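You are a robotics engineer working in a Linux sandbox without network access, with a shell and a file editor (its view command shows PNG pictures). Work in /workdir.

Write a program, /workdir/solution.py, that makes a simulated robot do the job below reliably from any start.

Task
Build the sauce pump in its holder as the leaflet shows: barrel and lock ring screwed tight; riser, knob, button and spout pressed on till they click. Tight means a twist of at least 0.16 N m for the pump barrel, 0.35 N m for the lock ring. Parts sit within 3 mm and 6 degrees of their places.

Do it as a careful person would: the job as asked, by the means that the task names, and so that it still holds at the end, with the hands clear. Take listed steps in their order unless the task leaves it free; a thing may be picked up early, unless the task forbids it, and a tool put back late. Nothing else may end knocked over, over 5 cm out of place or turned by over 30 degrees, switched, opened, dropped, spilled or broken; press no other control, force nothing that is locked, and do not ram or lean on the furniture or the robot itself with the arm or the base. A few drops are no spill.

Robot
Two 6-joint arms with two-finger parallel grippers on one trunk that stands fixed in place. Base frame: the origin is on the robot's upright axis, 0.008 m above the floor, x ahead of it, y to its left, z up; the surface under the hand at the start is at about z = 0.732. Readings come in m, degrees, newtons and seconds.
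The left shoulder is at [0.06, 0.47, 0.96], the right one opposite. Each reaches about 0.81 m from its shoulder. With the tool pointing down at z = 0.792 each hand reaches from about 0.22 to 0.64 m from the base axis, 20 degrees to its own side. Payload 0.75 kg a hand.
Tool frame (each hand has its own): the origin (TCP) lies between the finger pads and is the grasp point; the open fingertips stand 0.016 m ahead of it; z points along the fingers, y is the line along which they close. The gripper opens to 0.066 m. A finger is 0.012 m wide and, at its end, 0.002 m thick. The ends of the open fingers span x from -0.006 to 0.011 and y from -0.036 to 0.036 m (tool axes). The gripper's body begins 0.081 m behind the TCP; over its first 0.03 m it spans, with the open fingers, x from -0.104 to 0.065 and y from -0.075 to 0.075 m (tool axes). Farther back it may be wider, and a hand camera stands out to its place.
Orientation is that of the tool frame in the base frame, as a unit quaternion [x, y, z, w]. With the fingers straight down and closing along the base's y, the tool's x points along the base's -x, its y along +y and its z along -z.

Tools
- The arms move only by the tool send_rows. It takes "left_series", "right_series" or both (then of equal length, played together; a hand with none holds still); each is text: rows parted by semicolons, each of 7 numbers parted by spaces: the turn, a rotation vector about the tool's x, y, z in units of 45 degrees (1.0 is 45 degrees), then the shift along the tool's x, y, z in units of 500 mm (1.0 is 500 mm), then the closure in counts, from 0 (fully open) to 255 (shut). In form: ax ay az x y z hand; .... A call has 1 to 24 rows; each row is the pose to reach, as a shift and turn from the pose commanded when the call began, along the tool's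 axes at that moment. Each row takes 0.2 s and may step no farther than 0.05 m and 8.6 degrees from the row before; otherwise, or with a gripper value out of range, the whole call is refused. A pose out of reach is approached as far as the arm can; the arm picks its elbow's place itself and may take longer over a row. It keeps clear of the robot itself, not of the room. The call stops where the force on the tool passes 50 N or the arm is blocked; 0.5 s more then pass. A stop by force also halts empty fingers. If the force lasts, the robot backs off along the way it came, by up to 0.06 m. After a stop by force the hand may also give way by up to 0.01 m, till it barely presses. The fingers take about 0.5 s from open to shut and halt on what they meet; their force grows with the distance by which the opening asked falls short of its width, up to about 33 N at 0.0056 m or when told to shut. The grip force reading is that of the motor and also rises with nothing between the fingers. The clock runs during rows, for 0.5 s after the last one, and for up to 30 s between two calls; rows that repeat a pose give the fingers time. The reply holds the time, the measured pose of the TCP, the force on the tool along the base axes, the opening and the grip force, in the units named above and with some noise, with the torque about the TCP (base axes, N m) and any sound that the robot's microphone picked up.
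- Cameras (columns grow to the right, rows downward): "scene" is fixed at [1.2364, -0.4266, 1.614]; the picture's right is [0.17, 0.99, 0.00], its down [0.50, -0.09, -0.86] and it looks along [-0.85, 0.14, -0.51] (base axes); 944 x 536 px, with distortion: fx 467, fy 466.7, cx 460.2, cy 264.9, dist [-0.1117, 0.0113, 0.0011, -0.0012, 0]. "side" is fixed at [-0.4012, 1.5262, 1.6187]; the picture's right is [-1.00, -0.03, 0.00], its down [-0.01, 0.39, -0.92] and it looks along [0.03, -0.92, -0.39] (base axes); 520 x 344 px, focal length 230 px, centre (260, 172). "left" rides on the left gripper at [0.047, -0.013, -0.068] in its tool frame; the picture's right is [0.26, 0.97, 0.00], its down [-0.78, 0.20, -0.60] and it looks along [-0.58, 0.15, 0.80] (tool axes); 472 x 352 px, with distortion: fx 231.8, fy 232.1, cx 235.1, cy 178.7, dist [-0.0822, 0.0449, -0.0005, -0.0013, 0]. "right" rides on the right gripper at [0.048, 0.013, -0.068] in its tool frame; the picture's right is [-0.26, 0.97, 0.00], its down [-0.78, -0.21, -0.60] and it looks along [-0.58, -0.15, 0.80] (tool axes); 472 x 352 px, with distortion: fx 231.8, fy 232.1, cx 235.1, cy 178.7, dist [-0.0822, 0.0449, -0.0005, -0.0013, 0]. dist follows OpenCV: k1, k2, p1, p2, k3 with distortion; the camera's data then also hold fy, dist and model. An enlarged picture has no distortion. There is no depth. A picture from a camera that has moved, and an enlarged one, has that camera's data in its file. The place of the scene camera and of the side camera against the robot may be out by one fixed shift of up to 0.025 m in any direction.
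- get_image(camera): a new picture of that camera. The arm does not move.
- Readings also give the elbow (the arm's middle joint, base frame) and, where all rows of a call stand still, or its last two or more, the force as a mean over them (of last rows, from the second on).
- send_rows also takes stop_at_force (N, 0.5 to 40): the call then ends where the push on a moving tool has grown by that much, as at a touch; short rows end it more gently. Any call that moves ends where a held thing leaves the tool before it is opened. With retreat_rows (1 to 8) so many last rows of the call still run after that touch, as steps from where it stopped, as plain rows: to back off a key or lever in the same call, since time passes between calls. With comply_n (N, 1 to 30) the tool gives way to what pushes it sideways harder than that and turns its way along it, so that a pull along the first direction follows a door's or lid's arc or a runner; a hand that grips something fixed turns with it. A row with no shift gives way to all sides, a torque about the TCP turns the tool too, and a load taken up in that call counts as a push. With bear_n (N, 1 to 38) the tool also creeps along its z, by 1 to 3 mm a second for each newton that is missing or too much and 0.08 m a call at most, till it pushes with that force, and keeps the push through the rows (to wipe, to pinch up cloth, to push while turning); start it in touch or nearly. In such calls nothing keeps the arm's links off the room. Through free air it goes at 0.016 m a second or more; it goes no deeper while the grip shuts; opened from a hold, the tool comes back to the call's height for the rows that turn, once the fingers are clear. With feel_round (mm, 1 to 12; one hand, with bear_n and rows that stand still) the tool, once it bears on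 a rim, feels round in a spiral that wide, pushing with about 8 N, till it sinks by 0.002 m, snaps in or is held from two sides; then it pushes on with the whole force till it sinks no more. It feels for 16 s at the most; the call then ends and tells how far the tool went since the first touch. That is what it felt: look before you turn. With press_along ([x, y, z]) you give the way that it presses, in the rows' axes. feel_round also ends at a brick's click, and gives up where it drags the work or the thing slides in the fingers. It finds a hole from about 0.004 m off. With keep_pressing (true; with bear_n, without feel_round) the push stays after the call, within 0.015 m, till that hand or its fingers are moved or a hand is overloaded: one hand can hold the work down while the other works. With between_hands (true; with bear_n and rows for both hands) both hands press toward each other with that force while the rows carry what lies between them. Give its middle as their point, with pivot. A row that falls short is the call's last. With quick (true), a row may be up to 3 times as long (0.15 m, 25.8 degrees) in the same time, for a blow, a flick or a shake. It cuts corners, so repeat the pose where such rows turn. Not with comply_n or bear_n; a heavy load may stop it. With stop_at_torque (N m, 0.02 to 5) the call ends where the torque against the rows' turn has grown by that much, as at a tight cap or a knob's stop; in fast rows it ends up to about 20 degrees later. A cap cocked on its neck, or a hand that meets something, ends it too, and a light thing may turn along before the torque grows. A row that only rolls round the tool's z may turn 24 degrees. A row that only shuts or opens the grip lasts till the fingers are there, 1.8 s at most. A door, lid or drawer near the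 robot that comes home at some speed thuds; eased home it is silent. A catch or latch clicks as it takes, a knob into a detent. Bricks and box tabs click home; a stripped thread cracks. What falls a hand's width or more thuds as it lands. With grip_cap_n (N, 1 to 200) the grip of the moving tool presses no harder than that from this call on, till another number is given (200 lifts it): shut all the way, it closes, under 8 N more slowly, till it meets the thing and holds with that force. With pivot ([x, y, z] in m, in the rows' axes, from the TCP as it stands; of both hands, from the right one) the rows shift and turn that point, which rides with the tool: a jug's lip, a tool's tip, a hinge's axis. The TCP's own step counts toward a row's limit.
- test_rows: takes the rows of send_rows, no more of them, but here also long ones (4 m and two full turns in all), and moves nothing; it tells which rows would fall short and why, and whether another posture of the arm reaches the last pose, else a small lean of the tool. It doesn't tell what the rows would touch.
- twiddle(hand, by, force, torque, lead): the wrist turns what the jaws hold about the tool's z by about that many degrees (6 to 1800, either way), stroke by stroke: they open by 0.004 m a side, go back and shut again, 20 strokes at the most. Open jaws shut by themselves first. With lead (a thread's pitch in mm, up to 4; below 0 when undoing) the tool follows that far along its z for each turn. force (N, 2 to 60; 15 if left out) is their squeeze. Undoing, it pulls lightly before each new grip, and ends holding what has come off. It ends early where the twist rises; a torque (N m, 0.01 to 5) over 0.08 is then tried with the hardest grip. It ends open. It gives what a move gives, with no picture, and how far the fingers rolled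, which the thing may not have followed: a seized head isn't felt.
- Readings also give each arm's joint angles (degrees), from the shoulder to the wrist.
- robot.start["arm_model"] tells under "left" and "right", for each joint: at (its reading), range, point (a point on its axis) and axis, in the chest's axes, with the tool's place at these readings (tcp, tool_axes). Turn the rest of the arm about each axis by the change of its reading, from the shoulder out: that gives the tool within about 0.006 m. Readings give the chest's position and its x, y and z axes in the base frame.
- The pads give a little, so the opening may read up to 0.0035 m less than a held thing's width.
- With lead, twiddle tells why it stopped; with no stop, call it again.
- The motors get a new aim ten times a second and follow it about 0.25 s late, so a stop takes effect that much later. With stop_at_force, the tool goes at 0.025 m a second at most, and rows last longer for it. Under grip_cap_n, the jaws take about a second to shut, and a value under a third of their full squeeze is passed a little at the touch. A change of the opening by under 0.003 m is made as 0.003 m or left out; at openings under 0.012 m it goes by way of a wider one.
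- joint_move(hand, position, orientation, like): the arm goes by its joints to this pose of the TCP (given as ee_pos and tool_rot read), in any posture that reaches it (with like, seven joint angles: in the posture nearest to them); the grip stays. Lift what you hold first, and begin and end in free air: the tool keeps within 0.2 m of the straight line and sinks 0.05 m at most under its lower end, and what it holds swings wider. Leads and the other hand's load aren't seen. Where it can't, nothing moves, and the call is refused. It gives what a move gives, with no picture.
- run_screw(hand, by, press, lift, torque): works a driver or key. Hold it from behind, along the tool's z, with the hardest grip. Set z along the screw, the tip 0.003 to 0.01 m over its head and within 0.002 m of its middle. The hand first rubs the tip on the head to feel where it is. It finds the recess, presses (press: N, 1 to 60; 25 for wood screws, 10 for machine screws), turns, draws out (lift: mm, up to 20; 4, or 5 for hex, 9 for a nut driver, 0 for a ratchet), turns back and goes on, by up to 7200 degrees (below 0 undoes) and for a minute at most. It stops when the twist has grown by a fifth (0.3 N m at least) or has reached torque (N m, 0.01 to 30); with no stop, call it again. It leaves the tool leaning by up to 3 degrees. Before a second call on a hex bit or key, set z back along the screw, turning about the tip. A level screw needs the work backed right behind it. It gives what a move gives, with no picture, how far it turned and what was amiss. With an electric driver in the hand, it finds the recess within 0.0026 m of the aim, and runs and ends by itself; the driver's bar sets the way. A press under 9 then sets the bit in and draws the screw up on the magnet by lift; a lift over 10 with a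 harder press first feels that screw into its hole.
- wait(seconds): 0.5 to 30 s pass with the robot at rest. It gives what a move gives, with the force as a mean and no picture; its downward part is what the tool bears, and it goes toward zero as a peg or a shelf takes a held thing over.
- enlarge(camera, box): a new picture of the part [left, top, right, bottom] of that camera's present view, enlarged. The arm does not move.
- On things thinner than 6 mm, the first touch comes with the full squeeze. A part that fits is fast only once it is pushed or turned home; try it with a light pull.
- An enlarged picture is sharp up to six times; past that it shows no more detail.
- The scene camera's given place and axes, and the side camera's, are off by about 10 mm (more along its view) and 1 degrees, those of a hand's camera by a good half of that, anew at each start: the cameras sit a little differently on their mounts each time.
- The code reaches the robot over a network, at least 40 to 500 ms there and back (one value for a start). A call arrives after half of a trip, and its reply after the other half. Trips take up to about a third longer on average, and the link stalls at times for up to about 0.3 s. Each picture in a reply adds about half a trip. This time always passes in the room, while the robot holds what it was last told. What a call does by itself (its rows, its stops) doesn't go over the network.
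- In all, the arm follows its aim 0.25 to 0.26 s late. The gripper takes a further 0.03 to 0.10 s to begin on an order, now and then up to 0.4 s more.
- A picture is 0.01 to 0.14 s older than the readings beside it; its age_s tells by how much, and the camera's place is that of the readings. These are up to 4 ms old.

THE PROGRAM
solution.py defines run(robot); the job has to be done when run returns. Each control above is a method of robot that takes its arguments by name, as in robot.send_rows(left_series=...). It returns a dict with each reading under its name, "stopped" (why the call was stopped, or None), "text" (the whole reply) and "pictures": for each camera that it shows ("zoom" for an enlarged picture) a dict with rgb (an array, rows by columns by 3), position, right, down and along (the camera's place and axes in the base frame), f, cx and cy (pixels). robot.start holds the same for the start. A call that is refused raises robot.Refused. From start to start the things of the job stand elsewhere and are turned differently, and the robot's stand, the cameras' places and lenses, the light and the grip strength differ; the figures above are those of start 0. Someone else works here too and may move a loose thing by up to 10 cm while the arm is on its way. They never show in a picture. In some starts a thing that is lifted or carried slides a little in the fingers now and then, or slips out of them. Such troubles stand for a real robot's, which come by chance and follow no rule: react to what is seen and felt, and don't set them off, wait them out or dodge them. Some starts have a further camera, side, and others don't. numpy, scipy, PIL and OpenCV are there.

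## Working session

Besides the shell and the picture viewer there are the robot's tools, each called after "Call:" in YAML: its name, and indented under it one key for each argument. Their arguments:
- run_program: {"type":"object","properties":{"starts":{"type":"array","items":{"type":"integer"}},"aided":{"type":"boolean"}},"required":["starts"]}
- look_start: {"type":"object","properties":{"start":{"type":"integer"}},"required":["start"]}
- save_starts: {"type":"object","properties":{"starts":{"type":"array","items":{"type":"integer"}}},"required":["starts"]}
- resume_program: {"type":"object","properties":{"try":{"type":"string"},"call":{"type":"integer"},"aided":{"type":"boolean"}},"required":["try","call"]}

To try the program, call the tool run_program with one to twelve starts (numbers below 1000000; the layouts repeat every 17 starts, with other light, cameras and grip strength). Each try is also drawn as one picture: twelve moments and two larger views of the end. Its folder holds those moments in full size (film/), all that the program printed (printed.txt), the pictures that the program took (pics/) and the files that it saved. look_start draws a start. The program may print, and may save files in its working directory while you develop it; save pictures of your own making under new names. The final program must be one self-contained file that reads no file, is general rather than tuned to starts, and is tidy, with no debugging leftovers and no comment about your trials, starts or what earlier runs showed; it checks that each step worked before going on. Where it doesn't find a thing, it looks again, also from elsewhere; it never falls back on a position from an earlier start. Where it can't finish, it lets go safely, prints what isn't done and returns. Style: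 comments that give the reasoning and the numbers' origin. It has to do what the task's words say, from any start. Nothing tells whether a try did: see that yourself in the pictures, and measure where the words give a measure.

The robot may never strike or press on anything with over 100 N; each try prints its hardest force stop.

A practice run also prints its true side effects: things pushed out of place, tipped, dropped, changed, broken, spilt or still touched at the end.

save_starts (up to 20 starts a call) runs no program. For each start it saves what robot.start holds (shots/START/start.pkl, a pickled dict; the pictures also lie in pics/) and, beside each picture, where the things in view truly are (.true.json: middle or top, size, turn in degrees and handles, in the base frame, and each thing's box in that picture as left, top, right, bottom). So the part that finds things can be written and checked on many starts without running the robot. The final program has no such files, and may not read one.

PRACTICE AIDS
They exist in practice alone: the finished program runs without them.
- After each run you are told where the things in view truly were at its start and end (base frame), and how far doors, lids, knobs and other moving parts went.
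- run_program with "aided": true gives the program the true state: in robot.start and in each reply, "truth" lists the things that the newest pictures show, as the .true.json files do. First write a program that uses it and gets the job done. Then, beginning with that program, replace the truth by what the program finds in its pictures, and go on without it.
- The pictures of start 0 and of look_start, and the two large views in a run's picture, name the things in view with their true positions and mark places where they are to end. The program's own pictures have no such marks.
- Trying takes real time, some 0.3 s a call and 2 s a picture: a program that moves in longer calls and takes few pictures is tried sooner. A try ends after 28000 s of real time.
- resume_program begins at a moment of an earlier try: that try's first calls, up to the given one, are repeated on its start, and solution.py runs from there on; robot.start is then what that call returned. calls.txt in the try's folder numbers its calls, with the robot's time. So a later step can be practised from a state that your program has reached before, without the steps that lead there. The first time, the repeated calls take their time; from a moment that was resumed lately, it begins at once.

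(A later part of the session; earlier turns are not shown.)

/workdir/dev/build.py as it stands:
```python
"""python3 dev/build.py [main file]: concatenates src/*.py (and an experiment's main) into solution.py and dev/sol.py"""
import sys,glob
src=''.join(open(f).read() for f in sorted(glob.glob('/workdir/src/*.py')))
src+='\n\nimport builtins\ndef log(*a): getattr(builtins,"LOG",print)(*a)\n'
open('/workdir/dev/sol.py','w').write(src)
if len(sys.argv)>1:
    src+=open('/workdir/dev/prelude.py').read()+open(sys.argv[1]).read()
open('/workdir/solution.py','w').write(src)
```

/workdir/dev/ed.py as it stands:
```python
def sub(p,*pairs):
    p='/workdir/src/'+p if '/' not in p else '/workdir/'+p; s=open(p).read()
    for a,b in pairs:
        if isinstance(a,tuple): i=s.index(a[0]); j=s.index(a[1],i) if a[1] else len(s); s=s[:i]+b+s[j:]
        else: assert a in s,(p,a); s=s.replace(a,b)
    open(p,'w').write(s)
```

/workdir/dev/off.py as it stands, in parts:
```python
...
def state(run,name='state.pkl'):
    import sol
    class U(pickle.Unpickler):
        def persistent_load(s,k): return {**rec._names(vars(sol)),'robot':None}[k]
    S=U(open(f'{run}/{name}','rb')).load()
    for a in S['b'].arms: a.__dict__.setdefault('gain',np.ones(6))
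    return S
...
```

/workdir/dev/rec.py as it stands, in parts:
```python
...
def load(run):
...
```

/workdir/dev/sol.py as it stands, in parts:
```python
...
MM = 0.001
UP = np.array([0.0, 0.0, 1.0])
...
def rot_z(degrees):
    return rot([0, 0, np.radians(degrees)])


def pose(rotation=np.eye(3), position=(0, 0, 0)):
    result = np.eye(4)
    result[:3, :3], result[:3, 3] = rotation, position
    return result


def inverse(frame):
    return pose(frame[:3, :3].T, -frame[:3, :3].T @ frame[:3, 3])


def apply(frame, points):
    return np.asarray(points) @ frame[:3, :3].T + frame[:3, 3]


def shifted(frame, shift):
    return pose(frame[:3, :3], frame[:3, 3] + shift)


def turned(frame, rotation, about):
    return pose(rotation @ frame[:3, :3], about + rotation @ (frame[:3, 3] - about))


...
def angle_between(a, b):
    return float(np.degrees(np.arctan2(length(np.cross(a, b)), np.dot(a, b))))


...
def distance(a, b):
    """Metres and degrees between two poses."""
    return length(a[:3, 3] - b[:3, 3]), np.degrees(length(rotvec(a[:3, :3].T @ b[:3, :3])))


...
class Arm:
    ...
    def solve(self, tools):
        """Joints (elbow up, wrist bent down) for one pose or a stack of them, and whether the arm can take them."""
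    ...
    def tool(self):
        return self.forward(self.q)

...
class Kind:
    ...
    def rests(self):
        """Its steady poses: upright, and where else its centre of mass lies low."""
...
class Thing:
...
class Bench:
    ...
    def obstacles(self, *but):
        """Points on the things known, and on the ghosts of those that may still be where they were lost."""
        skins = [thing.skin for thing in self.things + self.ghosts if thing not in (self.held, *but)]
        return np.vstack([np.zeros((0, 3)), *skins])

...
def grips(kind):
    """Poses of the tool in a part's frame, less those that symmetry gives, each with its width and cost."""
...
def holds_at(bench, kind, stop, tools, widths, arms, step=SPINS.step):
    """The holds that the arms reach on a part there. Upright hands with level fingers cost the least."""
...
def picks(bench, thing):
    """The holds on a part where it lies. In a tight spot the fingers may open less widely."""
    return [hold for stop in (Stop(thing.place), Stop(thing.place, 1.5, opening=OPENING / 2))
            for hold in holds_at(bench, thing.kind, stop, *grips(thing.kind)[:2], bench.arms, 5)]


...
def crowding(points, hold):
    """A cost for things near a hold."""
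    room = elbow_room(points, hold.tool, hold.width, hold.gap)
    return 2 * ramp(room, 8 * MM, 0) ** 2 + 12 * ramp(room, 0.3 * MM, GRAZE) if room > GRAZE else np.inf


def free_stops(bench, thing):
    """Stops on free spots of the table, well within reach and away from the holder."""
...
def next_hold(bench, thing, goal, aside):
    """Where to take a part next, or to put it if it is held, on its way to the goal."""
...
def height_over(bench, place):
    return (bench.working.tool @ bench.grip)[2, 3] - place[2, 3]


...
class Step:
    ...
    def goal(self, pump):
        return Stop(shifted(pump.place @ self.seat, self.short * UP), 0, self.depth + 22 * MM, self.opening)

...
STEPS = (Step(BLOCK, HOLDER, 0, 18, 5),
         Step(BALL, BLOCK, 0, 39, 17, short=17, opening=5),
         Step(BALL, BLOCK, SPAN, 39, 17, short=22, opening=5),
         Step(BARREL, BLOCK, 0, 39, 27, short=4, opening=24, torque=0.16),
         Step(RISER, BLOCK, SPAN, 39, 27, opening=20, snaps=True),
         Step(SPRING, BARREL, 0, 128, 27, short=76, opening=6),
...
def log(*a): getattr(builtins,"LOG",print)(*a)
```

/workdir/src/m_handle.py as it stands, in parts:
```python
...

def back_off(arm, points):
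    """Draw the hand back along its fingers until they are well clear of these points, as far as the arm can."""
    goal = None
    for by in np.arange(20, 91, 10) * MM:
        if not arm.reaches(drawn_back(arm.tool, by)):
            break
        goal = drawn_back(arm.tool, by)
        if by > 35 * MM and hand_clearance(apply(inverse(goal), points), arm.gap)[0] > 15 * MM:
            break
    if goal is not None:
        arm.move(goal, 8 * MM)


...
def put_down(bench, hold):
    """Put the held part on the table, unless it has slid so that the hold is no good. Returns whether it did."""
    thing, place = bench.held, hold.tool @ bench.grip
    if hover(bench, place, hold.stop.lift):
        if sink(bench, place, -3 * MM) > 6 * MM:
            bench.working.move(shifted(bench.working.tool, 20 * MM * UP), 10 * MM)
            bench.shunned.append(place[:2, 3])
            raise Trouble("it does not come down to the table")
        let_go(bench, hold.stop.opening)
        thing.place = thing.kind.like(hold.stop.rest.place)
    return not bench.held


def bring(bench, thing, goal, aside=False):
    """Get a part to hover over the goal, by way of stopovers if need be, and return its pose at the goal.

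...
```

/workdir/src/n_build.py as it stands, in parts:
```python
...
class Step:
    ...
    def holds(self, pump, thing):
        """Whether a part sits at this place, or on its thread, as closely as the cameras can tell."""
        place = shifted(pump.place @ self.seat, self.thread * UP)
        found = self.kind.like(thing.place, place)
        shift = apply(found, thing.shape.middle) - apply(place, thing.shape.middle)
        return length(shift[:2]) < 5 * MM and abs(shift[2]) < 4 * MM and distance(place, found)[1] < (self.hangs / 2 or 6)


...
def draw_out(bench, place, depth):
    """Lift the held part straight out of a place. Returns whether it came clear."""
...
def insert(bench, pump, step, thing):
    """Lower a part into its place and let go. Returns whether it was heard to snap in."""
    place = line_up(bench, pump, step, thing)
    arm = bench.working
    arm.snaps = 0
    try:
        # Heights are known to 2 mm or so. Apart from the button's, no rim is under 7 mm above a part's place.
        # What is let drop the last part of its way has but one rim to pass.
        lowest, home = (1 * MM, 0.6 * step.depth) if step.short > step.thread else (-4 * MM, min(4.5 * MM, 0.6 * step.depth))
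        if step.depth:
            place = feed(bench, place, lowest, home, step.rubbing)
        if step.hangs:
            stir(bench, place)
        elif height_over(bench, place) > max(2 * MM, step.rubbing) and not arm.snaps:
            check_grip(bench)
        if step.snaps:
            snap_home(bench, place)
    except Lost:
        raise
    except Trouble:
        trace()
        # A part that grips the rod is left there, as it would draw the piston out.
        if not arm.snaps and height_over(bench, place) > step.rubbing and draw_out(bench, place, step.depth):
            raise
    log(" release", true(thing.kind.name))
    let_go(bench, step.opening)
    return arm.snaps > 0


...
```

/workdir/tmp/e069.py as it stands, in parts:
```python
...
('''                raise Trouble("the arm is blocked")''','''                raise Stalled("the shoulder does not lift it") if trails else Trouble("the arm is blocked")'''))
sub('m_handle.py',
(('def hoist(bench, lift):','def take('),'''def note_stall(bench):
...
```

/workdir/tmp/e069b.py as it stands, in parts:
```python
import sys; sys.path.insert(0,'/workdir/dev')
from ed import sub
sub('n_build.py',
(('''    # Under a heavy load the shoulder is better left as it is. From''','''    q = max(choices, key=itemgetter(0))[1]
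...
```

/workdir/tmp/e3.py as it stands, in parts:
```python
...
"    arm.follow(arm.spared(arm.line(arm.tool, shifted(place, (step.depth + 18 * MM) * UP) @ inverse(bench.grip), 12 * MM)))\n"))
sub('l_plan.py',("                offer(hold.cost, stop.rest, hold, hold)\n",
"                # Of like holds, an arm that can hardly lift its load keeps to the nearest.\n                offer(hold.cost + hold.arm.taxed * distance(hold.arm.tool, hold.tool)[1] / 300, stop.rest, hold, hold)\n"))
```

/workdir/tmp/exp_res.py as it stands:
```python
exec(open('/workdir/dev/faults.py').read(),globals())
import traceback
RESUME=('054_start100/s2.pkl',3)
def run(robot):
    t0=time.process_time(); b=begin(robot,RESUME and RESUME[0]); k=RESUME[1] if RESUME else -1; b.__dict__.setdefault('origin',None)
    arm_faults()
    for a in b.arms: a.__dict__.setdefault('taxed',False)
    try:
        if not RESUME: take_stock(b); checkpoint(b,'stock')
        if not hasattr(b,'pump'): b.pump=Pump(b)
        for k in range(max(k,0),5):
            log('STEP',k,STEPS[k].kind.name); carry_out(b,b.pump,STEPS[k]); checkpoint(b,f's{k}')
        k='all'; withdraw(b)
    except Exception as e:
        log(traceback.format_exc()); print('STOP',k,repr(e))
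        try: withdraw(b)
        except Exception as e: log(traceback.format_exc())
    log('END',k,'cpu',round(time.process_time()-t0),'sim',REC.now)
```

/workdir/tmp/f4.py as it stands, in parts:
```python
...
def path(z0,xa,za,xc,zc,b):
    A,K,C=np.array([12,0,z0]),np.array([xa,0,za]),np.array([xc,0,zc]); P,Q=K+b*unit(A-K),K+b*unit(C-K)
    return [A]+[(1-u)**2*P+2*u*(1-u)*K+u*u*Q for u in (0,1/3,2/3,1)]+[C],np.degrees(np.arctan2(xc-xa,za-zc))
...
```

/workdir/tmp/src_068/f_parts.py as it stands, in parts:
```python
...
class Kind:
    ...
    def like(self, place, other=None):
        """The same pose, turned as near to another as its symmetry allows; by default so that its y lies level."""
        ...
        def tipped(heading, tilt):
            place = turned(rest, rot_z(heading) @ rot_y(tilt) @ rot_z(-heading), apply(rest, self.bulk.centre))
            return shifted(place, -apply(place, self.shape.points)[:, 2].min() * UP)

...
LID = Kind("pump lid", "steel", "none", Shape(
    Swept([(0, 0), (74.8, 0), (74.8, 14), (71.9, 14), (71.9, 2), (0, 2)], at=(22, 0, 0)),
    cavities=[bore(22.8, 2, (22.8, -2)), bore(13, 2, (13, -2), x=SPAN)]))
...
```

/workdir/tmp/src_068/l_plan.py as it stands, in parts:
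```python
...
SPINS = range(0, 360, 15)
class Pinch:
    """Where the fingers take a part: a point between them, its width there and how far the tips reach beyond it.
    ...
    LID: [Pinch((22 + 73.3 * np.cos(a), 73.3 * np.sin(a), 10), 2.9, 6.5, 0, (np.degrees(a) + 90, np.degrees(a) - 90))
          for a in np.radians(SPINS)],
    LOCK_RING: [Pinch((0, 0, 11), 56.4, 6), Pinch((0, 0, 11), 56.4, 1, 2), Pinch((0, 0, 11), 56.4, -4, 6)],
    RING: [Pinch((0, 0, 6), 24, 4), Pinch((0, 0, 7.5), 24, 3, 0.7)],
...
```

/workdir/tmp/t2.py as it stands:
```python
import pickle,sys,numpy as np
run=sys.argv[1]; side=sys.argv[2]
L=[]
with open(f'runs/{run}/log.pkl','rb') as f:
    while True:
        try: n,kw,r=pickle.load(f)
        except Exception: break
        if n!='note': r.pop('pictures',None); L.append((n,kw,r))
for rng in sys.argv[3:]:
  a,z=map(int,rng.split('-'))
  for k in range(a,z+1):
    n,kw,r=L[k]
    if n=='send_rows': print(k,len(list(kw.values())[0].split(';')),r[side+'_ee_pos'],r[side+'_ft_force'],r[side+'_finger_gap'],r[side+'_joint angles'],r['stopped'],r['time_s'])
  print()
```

View /workdir/runs/069_start183/film.png

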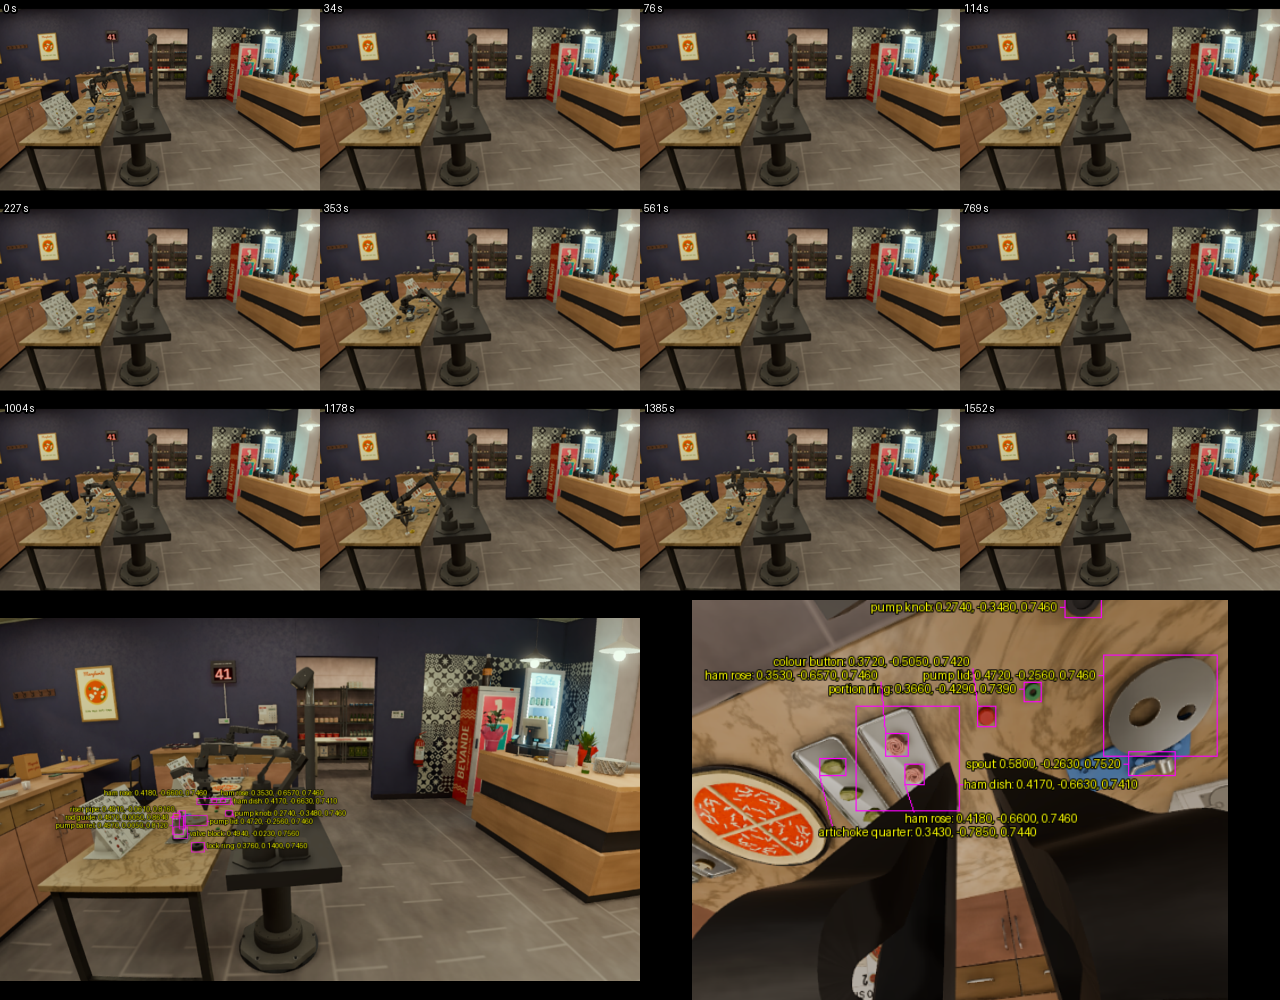

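```bash
cd /workdir && export OMP_NUM_THREADS=1; cat tmp/sheet.py | head -20; python3 tmp/t2.py 069_start36 left 212-224; python3 - <<'EOF'
import pickle
with open('/workdir/runs/069_start36/log.pkl','rb') as f:
    k=-1
    while True:
        try: n,kw,r=pickle.load(f)
        except Exception: break
        if n=='note': continue
        k+=1
        if 195<k<245:
            for t in r.get('truth') or []:
                if t['name']=='valve block': print(k,n,t['centre'],t.get('yaw'),end=' | ')
            if r.get('heard'): print(k,'HEARD',r['heard'])
EOF
python3 tmp/sheet.py 069_start36 209 229
```

```text
import sys,glob,cv2,numpy as np,os
run=sys.argv[1]; a,z=int(sys.argv[2]),int(sys.argv[3]); st=int(sys.argv[4]) if len(sys.argv)>4 else 1
F=[f for f in sorted(glob.glob(f'runs/{run}/pics/*.png'),key=lambda f:int(os.path.basename(f).split('_')[0])) if a<=int(os.path.basename(f).split('_')[0])<=z][::st]
ims=[]
for f in F:
    im=cv2.resize(cv2.imread(f),(320,240),interpolation=cv2.INTER_AREA); cv2.putText(im,os.path.basename(f)[:-4],(4,16),0,.55,(0,255,255),2); ims.append(im)
while len(ims)%5: ims.append(np.zeros((240,320,3),np.uint8))
cv2.imwrite('tmp/a.png',np.vstack([np.hstack(ims[i:i+5]) for i in range(0,len(ims),5)])); print(len(F))
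212 5 [0.4504, 0.1279, 0.848] [4.6, -8.2, -11.1] 0.0426 [58.8, 41.7, 0.0, 83.3, -57.8, 67.9, -64.0] None 586.4
213 11 [0.4508, 0.129, 0.8351] [-0.1, -1.4, -2.4] 0.0426 [58.7, 43.2, 0.0, 83.4, -58.5, 67.1, -62.2] None 589.3
214 6 [0.4502, 0.1299, 0.8293] [-1.9, 2.9, -2.9] 0.0426 [58.7, 43.9, 0.0, 83.4, -58.6, 67.0, -62.0] None 591.2
215 6 [0.4508, 0.1296, 0.8276] [-5.9, 5.0, 2.1] 0.0426 [58.7, 44.2, 0.0, 83.4, -59.0, 66.9, -62.0] None 593.0
216 6 [0.4509, 0.1294, 0.8275] [-6.8, 7.2, 4.2] 0.0426 [58.8, 44.2, 0.0, 83.4, -59.2, 66.9, -62.0] None 594.9
217 6 [0.451, 0.1294, 0.8275] [-5.1, 3.8, 5.2] 0.0426 [58.8, 44.2, 0.0, 83.4, -59.2, 66.9, -62.0] None 596.7
219 14 [0.4497, 0.1292, 0.8437] [4.1, -5.7, -13.2] 0.0426 [58.7, 42.1, 0.0, 83.4, -57.7, 67.7, -64.2] None 600.6
220 1 [0.4498, 0.1304, 0.85] [1.7, -0.9, -11.8] 0.0426 [58.7, 41.5, 0.0, 83.4, -57.6, 68.5, -64.9] None 601.6
222 1 [0.4502, 0.1299, 0.8538] [1.5, -2.1, -13.9] 0.0426 [58.7, 41.0, 0.0, 83.4, -57.6, 68.5, -64.9] None 602.9
224 5 [0.5058, 0.1499, 0.8524] [-5.7, 6.6, -5.2] 0.0426 [52.1, 43.8, 0.0, 78.2, -58.7, 65.2, -70.7] None 605.4

196 send_rows [0.452, 0.104, 0.764] -91.0 | 197 enlarge [0.452, 0.104, 0.764] -91.0 | 198 send_rows [0.452, 0.104, 0.764] -91.0 | 199 send_rows [0.452, 0.104, 0.764] -91.0 | 200 send_rows [0.452, 0.104, 0.764] -91.0 | 201 send_rows [0.452, 0.104, 0.764] -91.0 | 202 enlarge [0.452, 0.104, 0.764] -91.0 | 203 send_rows [0.452, 0.104, 0.764] -91.0 | 204 send_rows [0.452, 0.104, 0.764] -91.0 | 205 send_rows [0.452, 0.104, 0.764] -91.0 | 206 enlarge [0.452, 0.104, 0.764] -91.0 | 207 send_rows [0.452, 0.104, 0.764] -91.0 | 208 send_rows [0.452, 0.104, 0.764] -91.0 | 209 enlarge [0.452, 0.104, 0.764] -91.0 | 210 send_rows [0.452, 0.104, 0.764] -91.0 | 211 enlarge [0.452, 0.104, 0.764] -91.0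 | 212 send_rows [0.452, 0.104, 0.764] -91.0 | 213 send_rows [0.452, 0.104, 0.764] -91.0 | 214 send_rows [0.452, 0.104, 0.764] -90.0 | 215 send_rows [0.453, 0.104, 0.764] -90.0 | 216 send_rows [0.453, 0.104, 0.764] -90.0 | 217 send_rows [0.453, 0.104, 0.764] -90.0 | 218 enlarge [0.453, 0.104, 0.764] -90.0 | 219 send_rows [0.452, 0.104, 0.78] -90.0 | 220 send_rows [0.452, 0.106, 0.786] -90.0 | 221 enlarge [0.452, 0.106, 0.786] -90.0 | 222 send_rows [0.453, 0.105, 0.79] -90.0 | 223 enlarge [0.453, 0.105, 0.79] -90.0 | 224 send_rows [0.508, 0.125, 0.788] -90.0 | 225 enlarge [0.508, 0.125, 0.788] -90.0 | 226 send_rows [0.49, 0.139, 0.776] -88.0 | 227 enlarge [0.49, 0.139, 0.776] -88.0 | 228 send_rows [0.505, 0.128, 0.805] -88.0 | 229 enlarge [0.505, 0.128, 0.805] -88.0 | 230 send_rows [0.455, 0.104, 0.793] -87.0 | 231 enlarge [0.455, 0.104, 0.793] -87.0 | 232 send_rows [0.512, 0.121, 0.822] -87.0 | 233 enlarge [0.512, 0.121, 0.822] -87.0 | 234 send_rows [0.492, 0.114, 0.815] -87.0 | 235 enlarge [0.492, 0.114, 0.815] -87.0 | 236 send_rows [0.511, 0.111, 0.844] -87.0 | 237 enlarge [0.511, 0.111, 0.844] -87.0 | 238 send_rows [0.478, 0.144, 0.796] -81.0 | 239 send_rows [0.484, 0.131, 0.805] -91.0 | 240 send_rows [0.479, 0.121, 0.806] -100.0 | 241 send_rows [0.463, 0.11, 0.804] -111.0 | 242 send_rows [0.443, 0.103, 0.799] -119.0 | 243 enlarge [0.442, 0.103, 0.798] -119.0 | 244 send_rows [0.482, 0.096, 0.826] -119.0 | 6
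```

```bash
cd /workdir && export OMP_NUM_THREADS=1; cat > tmp/e070.py <<'EOF'
import sys; sys.path.insert(0,'/workdir/dev')
from ed import sub
sub('n_build.py',
('''        # A part that grips the rod is left there, as it would draw the piston out.
        if not arm.snaps and height_over(bench, place) > step.rubbing and draw_out(bench, place, step.depth):
''','''        # A part that has clicked, grips the rod or was seen on its thread is left there, as it would draw others along.
        caught = arm.snaps or height_over(bench, place) < step.rubbing or step.holds(pump, thing)
        if not caught and draw_out(bench, place, step.depth):
'''))
EOF
python3 tmp/e070.py; cp -r src tmp/src_070; sed -n '/^class Kind/,/^def /p' src/f_parts.py | head -85; grep -n "^LID" -A5 src/f_parts.py; cat src/g_gripper.py; python3 tmp/t2.py 069_start183 right 612-618
```

```text
class Kind:
    """A kind of thing. symmetry is "none", "round", "reversible" (round, with like ends) or "ball"."""

    def __init__(self, name, colour, symmetry, shape, usual=(0,), count=1):
        self.name, self.colour, self.symmetry, self.shape = name, colour, symmetry, shape
        self.usual, self.count = usual, count

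    def apart(self, a, b):
        """How far the thing moves between two poses, leaving out turns that do not show."""
        arm = self.shape.radius * (self.symmetry != "ball")
        marks = self.shape.middle + arm * np.array([[0, 0, 1], [0, 0, -1], [self.symmetry == "none", 0, 0]])
        return np.linalg.norm(apply(a, marks) - apply(b, marks), axis=1).max()

    def like(self, place, other=None):
        """The same pose, turned as near to another as its symmetry allows; by default so that its y lies level."""
        if self.symmetry == "none":
            return place
        axis = place[:3, 2]
        if other is None:
            axis = UP if self.symmetry == "ball" else -axis if self.symmetry == "reversible" and axis[2] < 0 else axis
            rotation = rot_z(bearing(axis)) @ rot_y(angle_between(axis, UP))
        elif self.symmetry == "ball":
            rotation = other[:3, :3]
        else:
            rotation = Rotation.align_vectors(axis, other[:3, 2])[0].as_matrix() @ other[:3, :3]
        return pose(rotation, apply(place, self.shape.middle) - rotation @ self.shape.middle)

    def headings(self, rest, step):
        """Turns about the upright, so many degrees apart, that make a difference to it in this rest."""
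        return np.arange(0, 360, step if self.symmetry == "none" or abs(rest[2, 2]) < 0.99 else 360)

    def rolls(self, place, most=36):
        """A pose and, for the spout, those rolled aside: its thin tube has too few lines to draw a fit round."""
        return [place @ pose(rot_z(roll)) for roll in sorted(range(-most, most + 1, 12), key=abs) if self is SPOUT or not roll]

    def lookalikes(self, place):
        """A pose and those that are easily taken for it: rolled, or end for end."""
        flipped = place @ turned(np.eye(4), rot([np.pi, 0, 0]), self.shape.middle)
        return self.rolls(place, 180) + [flipped] * (self in PARTS and self.symmetry in ("none", "round"))

    def usual_rests(self):
        return [rest for rest in self.rests if any(abs(angle_between(rest[:3, 2], UP) - tilt) < 6 for tilt in self.usual)]

    @cached_property
    def bulk(self):
        """Its centre of mass and its mass in kg, if it is of steel or of plastic."""
        low, high = self.shape.points.min(0), self.shape.points.max(0)
        cloud = np.random.default_rng(0).uniform(low, high, (20000, 3))
        inside = self.shape.depth(cloud) < 0
        return Bulk(cloud[inside].mean(0), inside.mean() * np.prod(high - low) * (7900 if self.colour == "steel" else 1300))

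    def leanings(self, rest):
        """Poses on the edge of its foot from which it safely falls back into this rest."""
        def tipped(heading, tilt):
            place = turned(rest, rot_z(heading) @ rot_y(tilt) @ rot_z(-heading), apply(rest, self.bulk.centre))
            return shifted(place, -apply(place, self.shape.points)[:, 2].min() * UP)

        found = []
        for heading in bearing(rest[:3, 0] if abs(rest[2, 0]) < 0.7 else rest[:3, 2]) + np.arange(0, 360, 90):
            rises = np.diff([apply(tipped(heading, tilt), self.bulk.centre)[2] for tilt in range(3, 49, 3)]) > 0.05 * MM
            tilt = 0.55 * (3 + 3 * np.argmin([*rises, False]))
            found += [tipped(heading, tilt)] if tilt > 12 else []
        return found

    def resting(self, up):
        """Its pose on a level top with this direction up and its middle over the origin."""
        rotation = Rotation.align_vectors(UP, up)[0].as_matrix()
        return pose(rotation, -np.r_[(rotation @ self.shape.middle)[:2], (self.shape.points @ up).min()])

    @cached_property
    def rests(self):
        """Its steady poses: upright, and where else its centre of mass lies low."""
        chance, points = np.random.default_rng(0), self.shape.points
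        if self.symmetry == "none":
            ups = unit(np.vstack([np.unique(-ConvexHull(points).equations[:, :3].round(2), axis=0),
                                  chance.normal(size=(1500, 3))]))
        else:
            last = {"round": 180, "reversible": 90, "ball": 0}[self.symmetry]
            ups = np.array([[np.sin(a), 0, np.cos(a)] for a in np.radians(range(last + 1))])
        heights = ups @ self.bulk.centre - (ups @ points.T).min(1)
        steady = np.where(ups @ ups.T > np.cos(np.radians(14)), heights, 1).argmin(1) == np.arange(len(ups))
        low = heights < 2.5 * heights.min() + 6 * MM * (self.symmetry != "none")
        return [self.resting(up) for up in [UP, *ups[steady & low & (ups[:, 2] < 0.7)]]]

    @cached_property
144:LID = Kind("pump lid", "steel", "none", Shape(
145-    Swept([(0, 0), (74.8, 0), (74.8, 14), (71.9, 14), (71.9, 2), (0, 2)], at=(22, 0, 0)),
146-    cavities=[bore(22.8, 2, (22.8, -2)), bore(13, 2, (13, -2), x=SPAN)]))
147-LOCK_RING = Kind("lock ring", "black", "round", Shape(Swept(
148-    [(22, 0), (28.2, 0), (28.2, 18.8), (27.2, 19), (27.2, 22), (13, 22), (12.2, 21.2), (12.2, 18), (22, 18)])))
149-RING = Kind("portion ring", "green", "reversible", Shape(Swept(


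# ---------------------------------------------------------------- the gripper
# Measured in pictures that one hand took of the other. Sections are (z, x from, x to, y from, y to) in tool axes.

def lofted(*sections):
    return Hull([(x, y, z) for z, *spans in sections for x in spans[:2] for y in spans[2:]])


FINGER_SECTIONS = ((16, -2.3, 8.3, 0, 2), (-35, -24, 21, 3.5, 22), (-50, -30, 29, 5, 25), (-75, -28, 20, 5, 25))
FINGERS = {side: Shape(lofted(*[(z, x0, x1, side * y0, side * y1) for z, x0, x1, y0, y1 in FINGER_SECTIONS]))
           for side in (1, -1)}
HAND_BODY = Shape(lofted((-75, -42, 28, -75, 75), (-110, -42, 28, -75, 75)),
                  lofted((-70, 28, 66, -25, 25), (-96, 28, 66, -25, 25)),
                  lofted((-93, -108, -100, -23, 23), (-115, -120, -42, -23, 23), (-141, -85, -42, -23, 23)),
                  lofted(*[(z, -45, front, -35, 35) for z, front in ((-110, 30), (-150, 34), (-190, 37), (-230, 40))]))


def fingers_at(tool, gap):
    return [(shape, tool @ pose(position=[0, side * gap / 2, 0])) for side, shape in FINGERS.items()]


def finger_corners(gap):
    return np.vstack([apply(place, shape.points) for shape, place in fingers_at(np.eye(4), gap)])


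HAND_CORNERS = np.vstack([finger_corners(40 * MM), HAND_BODY.points])
612 1 [0.332, -0.2532, 0.7558] [-3.0, -2.2, 2.7] 0.0015 [32.3, 24.8, 0.0, 123.5, 21.7, 31.1, 88.3] None 1376.1
613 4 [0.3323, -0.2528, 0.7869] [-1.2, 0.3, -7.2] 0.0015 [32.2, 19.7, 0.0, 123.2, 19.2, 36.3, 91.2] None 1377.5
615 17 [0.4257, -0.0901, 0.9694] [-0.4, -0.3, -0.7] 0.0 [41.8, 32.1, 0.0, 61.3, 11.4, 81.9, 110.1] stopped in row 14 (right hand): the held thing left the tool; the commanded pose is now the measured one 1381.8
616 2 [0.4258, -0.09, 0.9697] [1.7, 1.7, -3.3] 0.0 [41.8, 32.1, 0.0, 61.2, 11.4, 82.0, 110.1] None 1382.8
617 1 [0.4258, -0.09, 0.9697] [1.5, 1.7, -2.7] 0.012 [41.8, 32.1, 0.0, 61.2, 11.4, 82.0, 110.1] None 1383.6
618 6 [0.4272, -0.0977, 1.0197] [-0.5, 1.2, -3.8] 0.012 [41.0, 30.3, 0.0, 54.9, 11.5, 89.1, 110.4] None 1385.4
```

```bash
cd /workdir && export OMP_NUM_THREADS=1; (python3 dev/replay.py 069_start183 634 640 > tmp/rp.txt 2>&1 &) ; cat > tmp/e070b.py <<'EOF'
import sys; sys.path.insert(0,'/workdir/dev')
from ed import sub
sub('f_parts.py',
('''            found += [tipped(heading, tilt)] if tilt > 12 else []
        return found
''','''            found += [tipped(heading, tilt)] if tilt > 12 else []
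        # A lid that has landed upside down can be turned by no more than 115 degrees in one hold.
        return found + [tipped(heading, 70) for heading in (90, 270) if self is LID and rest[2, 2] > 0.99]
'''))
sub('l_plan.py',
('''          for a in np.radians(SPINS)],
''','''          for a in np.radians(SPINS)] + [Pinch((-36.2, 0, 2), 33.2, 8, 8, (90, 270))],  # the last: through its wide hole
'''))
sub('m_handle.py',
('''    for by in np.arange(20, 91, 10) * MM:
''','''    for by in np.arange(20, 91, 10) * MM:
'''),
('''        thing.place = thing.kind.like(hold.stop.rest.place)
    return not bench.held
''','''        thing.place = thing.kind.like(hold.stop.rest.place)
        if angle_between(place[:3, 2], thing.place[:3, 2]) > 45 and thing.kind is LID:
            # It tips over toward the hand, and would be thrown back if the fingers rose under it.
            back_off(bench.working, apply(bench.working.tool, [[0, 0, -60 * MM]]))
    return not bench.held
'''))
EOF
python3 tmp/e070b.py; dev/go.sh; sleep 45; cat tmp/rp.txt; ls runs/069_start183/*.pkl; cat dev/exp_all.py
```

```text
faults:
pump lid: it slipped out of the fingers
pump lid: the hands find no way to bring the pump lid there
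pump lid: the hands find no way to bring the pump lid there
runs/069_start183/at634.pkl
runs/069_start183/at640.pkl
runs/069_start183/log.pkl
runs/069_start183/s0.pkl
runs/069_start183/s1.pkl
runs/069_start183/s2.pkl
runs/069_start183/s3.pkl
runs/069_start183/s4.pkl
runs/069_start183/s5.pkl
runs/069_start183/s6.pkl
runs/069_start183/s7.pkl
runs/069_start183/stock.pkl
exec(open('/workdir/dev/faults.py').read(),globals())
import traceback
RESUME=None
def run(robot):
    t0=time.process_time(); b=begin(robot,RESUME and RESUME[0]); k=RESUME[1] if RESUME else -1; b.__dict__.setdefault('origin',None)
    arm_faults()
    for a in b.arms: a.__dict__.setdefault('taxed',False)
    try:
        if not RESUME: take_stock(b); checkpoint(b,'stock')
        if not hasattr(b,'pump'): b.pump=Pump(b)
        for k in range(max(k,0),len(STEPS)):
            log('STEP',k,STEPS[k].kind.name); carry_out(b,b.pump,STEPS[k]); checkpoint(b,f's{k}')
        k='all'; withdraw(b)
    except Exception as e:
        log(traceback.format_exc()); print('STOP',k,repr(e))
        try: withdraw(b)
        except Exception as e: log(traceback.format_exc())
    log('END',k,'cpu',round(time.process_time()-t0),'sim',REC.now)
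```

```bash
cd /workdir && export OMP_NUM_THREADS=1; cat > tmp/e070c.py <<'EOF'
import sys; sys.path.insert(0,'/workdir/dev')
from ed import sub
sub('m_handle.py',
('def back_off(arm, points):','def back_off(arm, points, least=35 * MM):'),
('        if by > 35 * MM and hand_clearance','        if by > least and hand_clearance'),
('''        if angle_between(place[:3, 2], thing.place[:3, 2]) > 45 and thing.kind is LID:''','''        if thing.kind is LID and distance(place, thing.place)[1] > 45:'''),
('back_off(bench.working, apply(bench.working.tool, [[0, 0, -60 * MM]]))','back_off(bench.working, thing.skin, 75 * MM)'))
EOF
python3 tmp/e070c.py; dev/go.sh; cat > tmp/flip.py <<'EOF'
import sys; sys.path.insert(0,'/workdir/dev')
from off import *
b=state('runs/069_start183','at640.pkl')['b']; pump=b.pump; step=STEPS[8]
lid=[t for t in b.things if t.kind is LID]
if not lid:
    lid=[Thing(LID,shifted(pose(rot_z(66))@LID.rests[1],[.477,-.259,b.table+.003]))]; b.things+=lid; print('made', [round(r[2,2],2) for r in LID.rests])
lid=lid[0]; print(lid.place.round(3))
T,W,C=grips(LID)
print([(round(angle_between(t[:3,2],UP)),round(t[2,0],2),round(c,1)) for t,w,c in zip(T,W,C) if w>.01])
p0=lid.place
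for yaw in range(0,360,45):
    lid.place=turned(p0,rot_z(yaw),apply(p0,lid.shape.middle)); b.held=None
    t=time.time()
    try: h=next_hold(b,lid,step.goal(pump),False)
    except Barred: print(yaw,'barred',round(time.time()-t,1)); continue
    print(yaw,h.arm.name,'lean',round(angle_between(h.tool[:3,2],-UP)),'xz',round(h.tool[2,0],2),np.degrees(h.arm.solve(h.tool)[0]).round(),round(time.time()-t,1))
    b.held,b.grip,b.width,b.origin,b.working=lid,inverse(h.tool)@lid.place,h.width,lid.place,h.arm
    h=next_hold(b,lid,step.goal(pump),False); print('    put lean',round(angle_between(h.tool[:3,2],-UP)),h.tool[:3,3].round(3),'tilt',round(angle_between(h.stop.place[:3,2],UP)),np.degrees(h.arm.solve(h.tool)[0]).round())
EOF
python3 tmp/flip.py 2>&1 | tail -45
```

```text
faults:
[[ 0.413  0.908  0.067  0.466]
 [ 0.911 -0.413 -0.005 -0.28 ]
 [ 0.024  0.063 -0.998  0.753]
 [ 0.     0.     0.     1.   ]]
[(180, np.float64(0.0), np.float64(8.0)), (170, np.float64(-0.17), np.float64(8.0)), (160, np.float64(-0.34), np.float64(8.0)), (150, np.float64(-0.5), np.float64(8.0)), (140, np.float64(-0.64), np.float64(8.0)), (40, np.float64(-0.64), np.float64(8.0)), (30, np.float64(-0.5), np.float64(8.0)), (20, np.float64(-0.34), np.float64(8.0)), (10, np.float64(-0.17), np.float64(8.0)), (0, np.float64(-0.0), np.float64(8.0)), (10, np.float64(0.17), np.float64(8.0)), (20, np.float64(0.34), np.float64(8.0)), (30, np.float64(0.5), np.float64(8.0)), (40, np.float64(0.64), np.float64(8.0)), (150, np.float64(0.5), np.float64(8.0)), (160, np.float64(0.34), np.float64(8.0)), (170, np.float64(0.17), np.float64(8.0)), (180, np.float64(0.0), np.float64(8.0)), (170, np.float64(-0.17), np.float64(8.0)), (160, np.float64(-0.34), np.float64(8.0)), (150, np.float64(-0.5), np.float64(8.0)), (140, np.float64(-0.64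), np.float64(8.0)), (30, np.float64(-0.5), np.float64(8.0)), (20, np.float64(-0.34), np.float64(8.0)), (10, np.float64(-0.17), np.float64(8.0)), (0, np.float64(-0.0), np.float64(8.0)), (10, np.float64(0.17), np.float64(8.0)), (20, np.float64(0.34), np.float64(8.0)), (30, np.float64(0.5), np.float64(8.0)), (40, np.float64(0.64), np.float64(8.0)), (140, np.float64(0.64), np.float64(8.0)), (150, np.float64(0.5), np.float64(8.0)), (160, np.float64(0.34), np.float64(8.0)), (170, np.float64(0.17), np.float64(8.0))]
plan pump lid inf
0 barred 0.9
plan pump lid inf
45 barred 0.8
plan pump lid inf
90 barred 0.9
plan pump lid inf
135 barred 0.9
plan pump lid inf
180 barred 0.9
plan pump lid inf
225 barred 0.8
plan pump lid inf
270 barred 0.8
plan pump lid inf
315 barred 0.8
```

```bash
cd /workdir && export OMP_NUM_THREADS=1; sed -i 's/tipped(heading, 70) for/tipped(heading, 76) for/; s/no more than 115 degrees/little more than 100 degrees/' src/f_parts.py; dev/go.sh; sed -i '/^print(\[(round/d' tmp/flip.py; cat >> tmp/flip.py <<'EOF'
b.held=None; lid.place=p0
P=[h for h in picks(b,lid)]; pts=b.obstacles(lid)
print('picks',[(h.arm.name[0],int(h.grip),round(angle_between(h.tool[:3,2],-UP)),round(float(h.cost),1),round(float(crowding(pts,h)),1)) for h in P if angle_between(h.tool[:3,2],-UP)>33][:12])
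S=[s for s in free_stops(b,lid) if .1<s.place[2,2]<.5]; H=[h for s in S for h in holds_at(b,LID,s,T,W,b.arms) if h.width>.01 and T[h.grip][2,2]>0]
print(len(S),len(H),sorted({int(h.grip) for h in H}),min([h.cost for h in H],default=None))
EOF
python3 tmp/flip.py 2>&1 | tail -38
```

```text
faults:
[[ 0.413  0.908  0.067  0.466]
 [ 0.911 -0.413 -0.005 -0.28 ]
 [ 0.024  0.063 -0.998  0.753]
 [ 0.     0.     0.     1.   ]]
plan pump lid 17.6
0 right lean 36 xz -0.59 [  12.   51.   76.   22.   83. -153.] 0.9
plan pump lid 8.5
    put lean 64 [ 0.443 -0.26   0.809] tilt 76 [  5.  39. 111.  80.  65.  33.]
plan pump lid inf
45 barred 0.8
plan pump lid 26.6
90 right lean 44 xz 0.69 [  7.  41. 104.  78.  38.  56.] 1.0
plan pump lid 8.0
    put lean 64 [ 0.349 -0.296  0.814] tilt 76 [   6.   41.  103.   45.   88. -153.]
plan pump lid inf
135 barred 0.8
plan pump lid 17.9
180 right lean 36 xz -0.59 [ 44.  44.  93. -54.  44. 108.] 1.0
plan pump lid 8.5
    put lean 64 [ 0.443 -0.26   0.809] tilt 76 [  5.  39. 111.  80.  65.  33.]
plan pump lid inf
225 barred 0.7
plan pump lid 19.3
270 right lean 36 xz -0.59 [  22.   30.  124.   97.   23. -136.] 0.9
plan pump lid 8.5
    put lean 64 [ 0.443 -0.26   0.809] tilt 76 [  5.  39. 111.  80.  65.  33.]
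plan pump lid 17.6
315 right lean 36 xz -0.59 [  11.   37.  106.   47.   53. -135.] 0.9
plan pump lid 8.5
    put lean 64 [ 0.443 -0.26   0.809] tilt 76 [  5.  39. 111.  80.  65.  33.]
picks [('r', 311, 44, 2.4, 0.0), ('r', 312, 34, 1.3, 0.0), ('r', 319, 36, 1.2, 0.0), ('r', 334, 34, 1.3, 0.0), ('r', 335, 44, 2.4, 0.0), ('r', 311, 44, 3.9, 0.0), ('r', 312, 34, 2.8, 0.0), ('r', 319, 36, 2.7, 0.0), ('r', 334, 34, 2.8, 0.0), ('r', 335, 44, 3.9, 0.0)]
64 43 [311, 319, 335] 7.350685266335025
```

```bash
cd /workdir; sed "s|^RESUME=None|RESUME=('069_start183/at640.pkl',8)|; s|range(max(k,0),len(STEPS))|range(8,9)|" dev/exp_all.py > tmp/exp_res.py; python3 dev/build.py tmp/exp_res.py; grep -n "^RESUME" solution.py
```

```text
2786:RESUME=('069_start183/at640.pkl',8)
```

Call:
resume_program:
  try: "069_start183"
  call: 640
  aided: true

```text
start 183: the program ran to its end; ended at 1990 s after 267 calls; force stops 0; side effects: none; picture: runs/070_start183/film.png
truly, at the start (base frame, m): valve block middle [0.452, 0.2, 0.751], turned -169.0 degrees; valve ball middle [0.425, -0.382, 0.742], turned 129.0 degrees; valve ball middle [0.578, -0.154, 0.742], turned -141.0 degrees; return spring middle [0.594, 0.105, 0.757], turned 54.0 degrees; piston middle [0.411, 0.401, 0.787], turned -79.0 degrees; rod guide middle [0.4, 0.307, 0.746], turned 29.0 degrees; pump lid middle [0.398, -0.226, 0.741], turned -102.0 degrees; portion ring middle [0.311, -0.104, 0.739], turned -99.0 degrees; portion ring middle [0.366, -0.429, 0.739], turned -78.0 degrees; pump barrel middle [0.65, 0.275, 0.759], turned 9.0 degrees; riser pipe middle [0.39, -0.032, 0.749], turned 121.0 degrees; lock ring middle [0.628, -0.047, 0.745], turned 125.0 degrees; pump knob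 middle [0.274, -0.348, 0.746], turned 116.0 degrees; colour button middle [0.372, -0.505, 0.742], turned 109.0 degrees; spout middle [0.58, -0.263, 0.752], turned -76.0 degrees; drying board middle [0.559, -0.297, 0.745], turned -84.0 degrees
truly, at the end (base frame, m): valve block middle [0.494, -0.022, 0.756], turned -96.0 degrees; valve ball middle [0.491, -0.061, 0.759], turned -158.0 degrees; return spring middle [0.497, 0.005, 0.784], turned -118.0 degrees; piston middle [0.497, 0.006, 0.859], turned 114.0 degrees; rod guide middle [0.496, 0.007, 0.864], turned -63.0 degrees; pump lid middle [0.495, -0.015, 0.853], turned -95.0 degrees; portion ring middle [0.366, -0.429, 0.739], turned -78.0 degrees; pump barrel middle [0.497, 0.006, 0.812], turned 99.0 degrees; riser pipe middle [0.49, -0.06, 0.816], turned -42.0 degrees; lock ring middle [0.376, 0.14, 0.745], turned 98.0 degrees; pump knob middle [0.274, -0.348, 0.746], turned 116.0 degrees; colour button middle [0.372, -0.505, 0.742], turned 109.0 degrees; spout middle [0.583, -0.262, 0.752], turned -77.0 degrees; ham rose middle [0.353, -0.657, 0.746], turned -112.0 degrees; ham rose middle [0.418, -0.66, 0.746], turned 103.0 degrees; ham dish middle [0.417, -0.663, 0.741], turned -95.0 degrees
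pump lid: it keeps shifting
pump lid: it is no longer there
pump lid: it has shifted in the fingers
pump lid: it slipped out of the fingers
```

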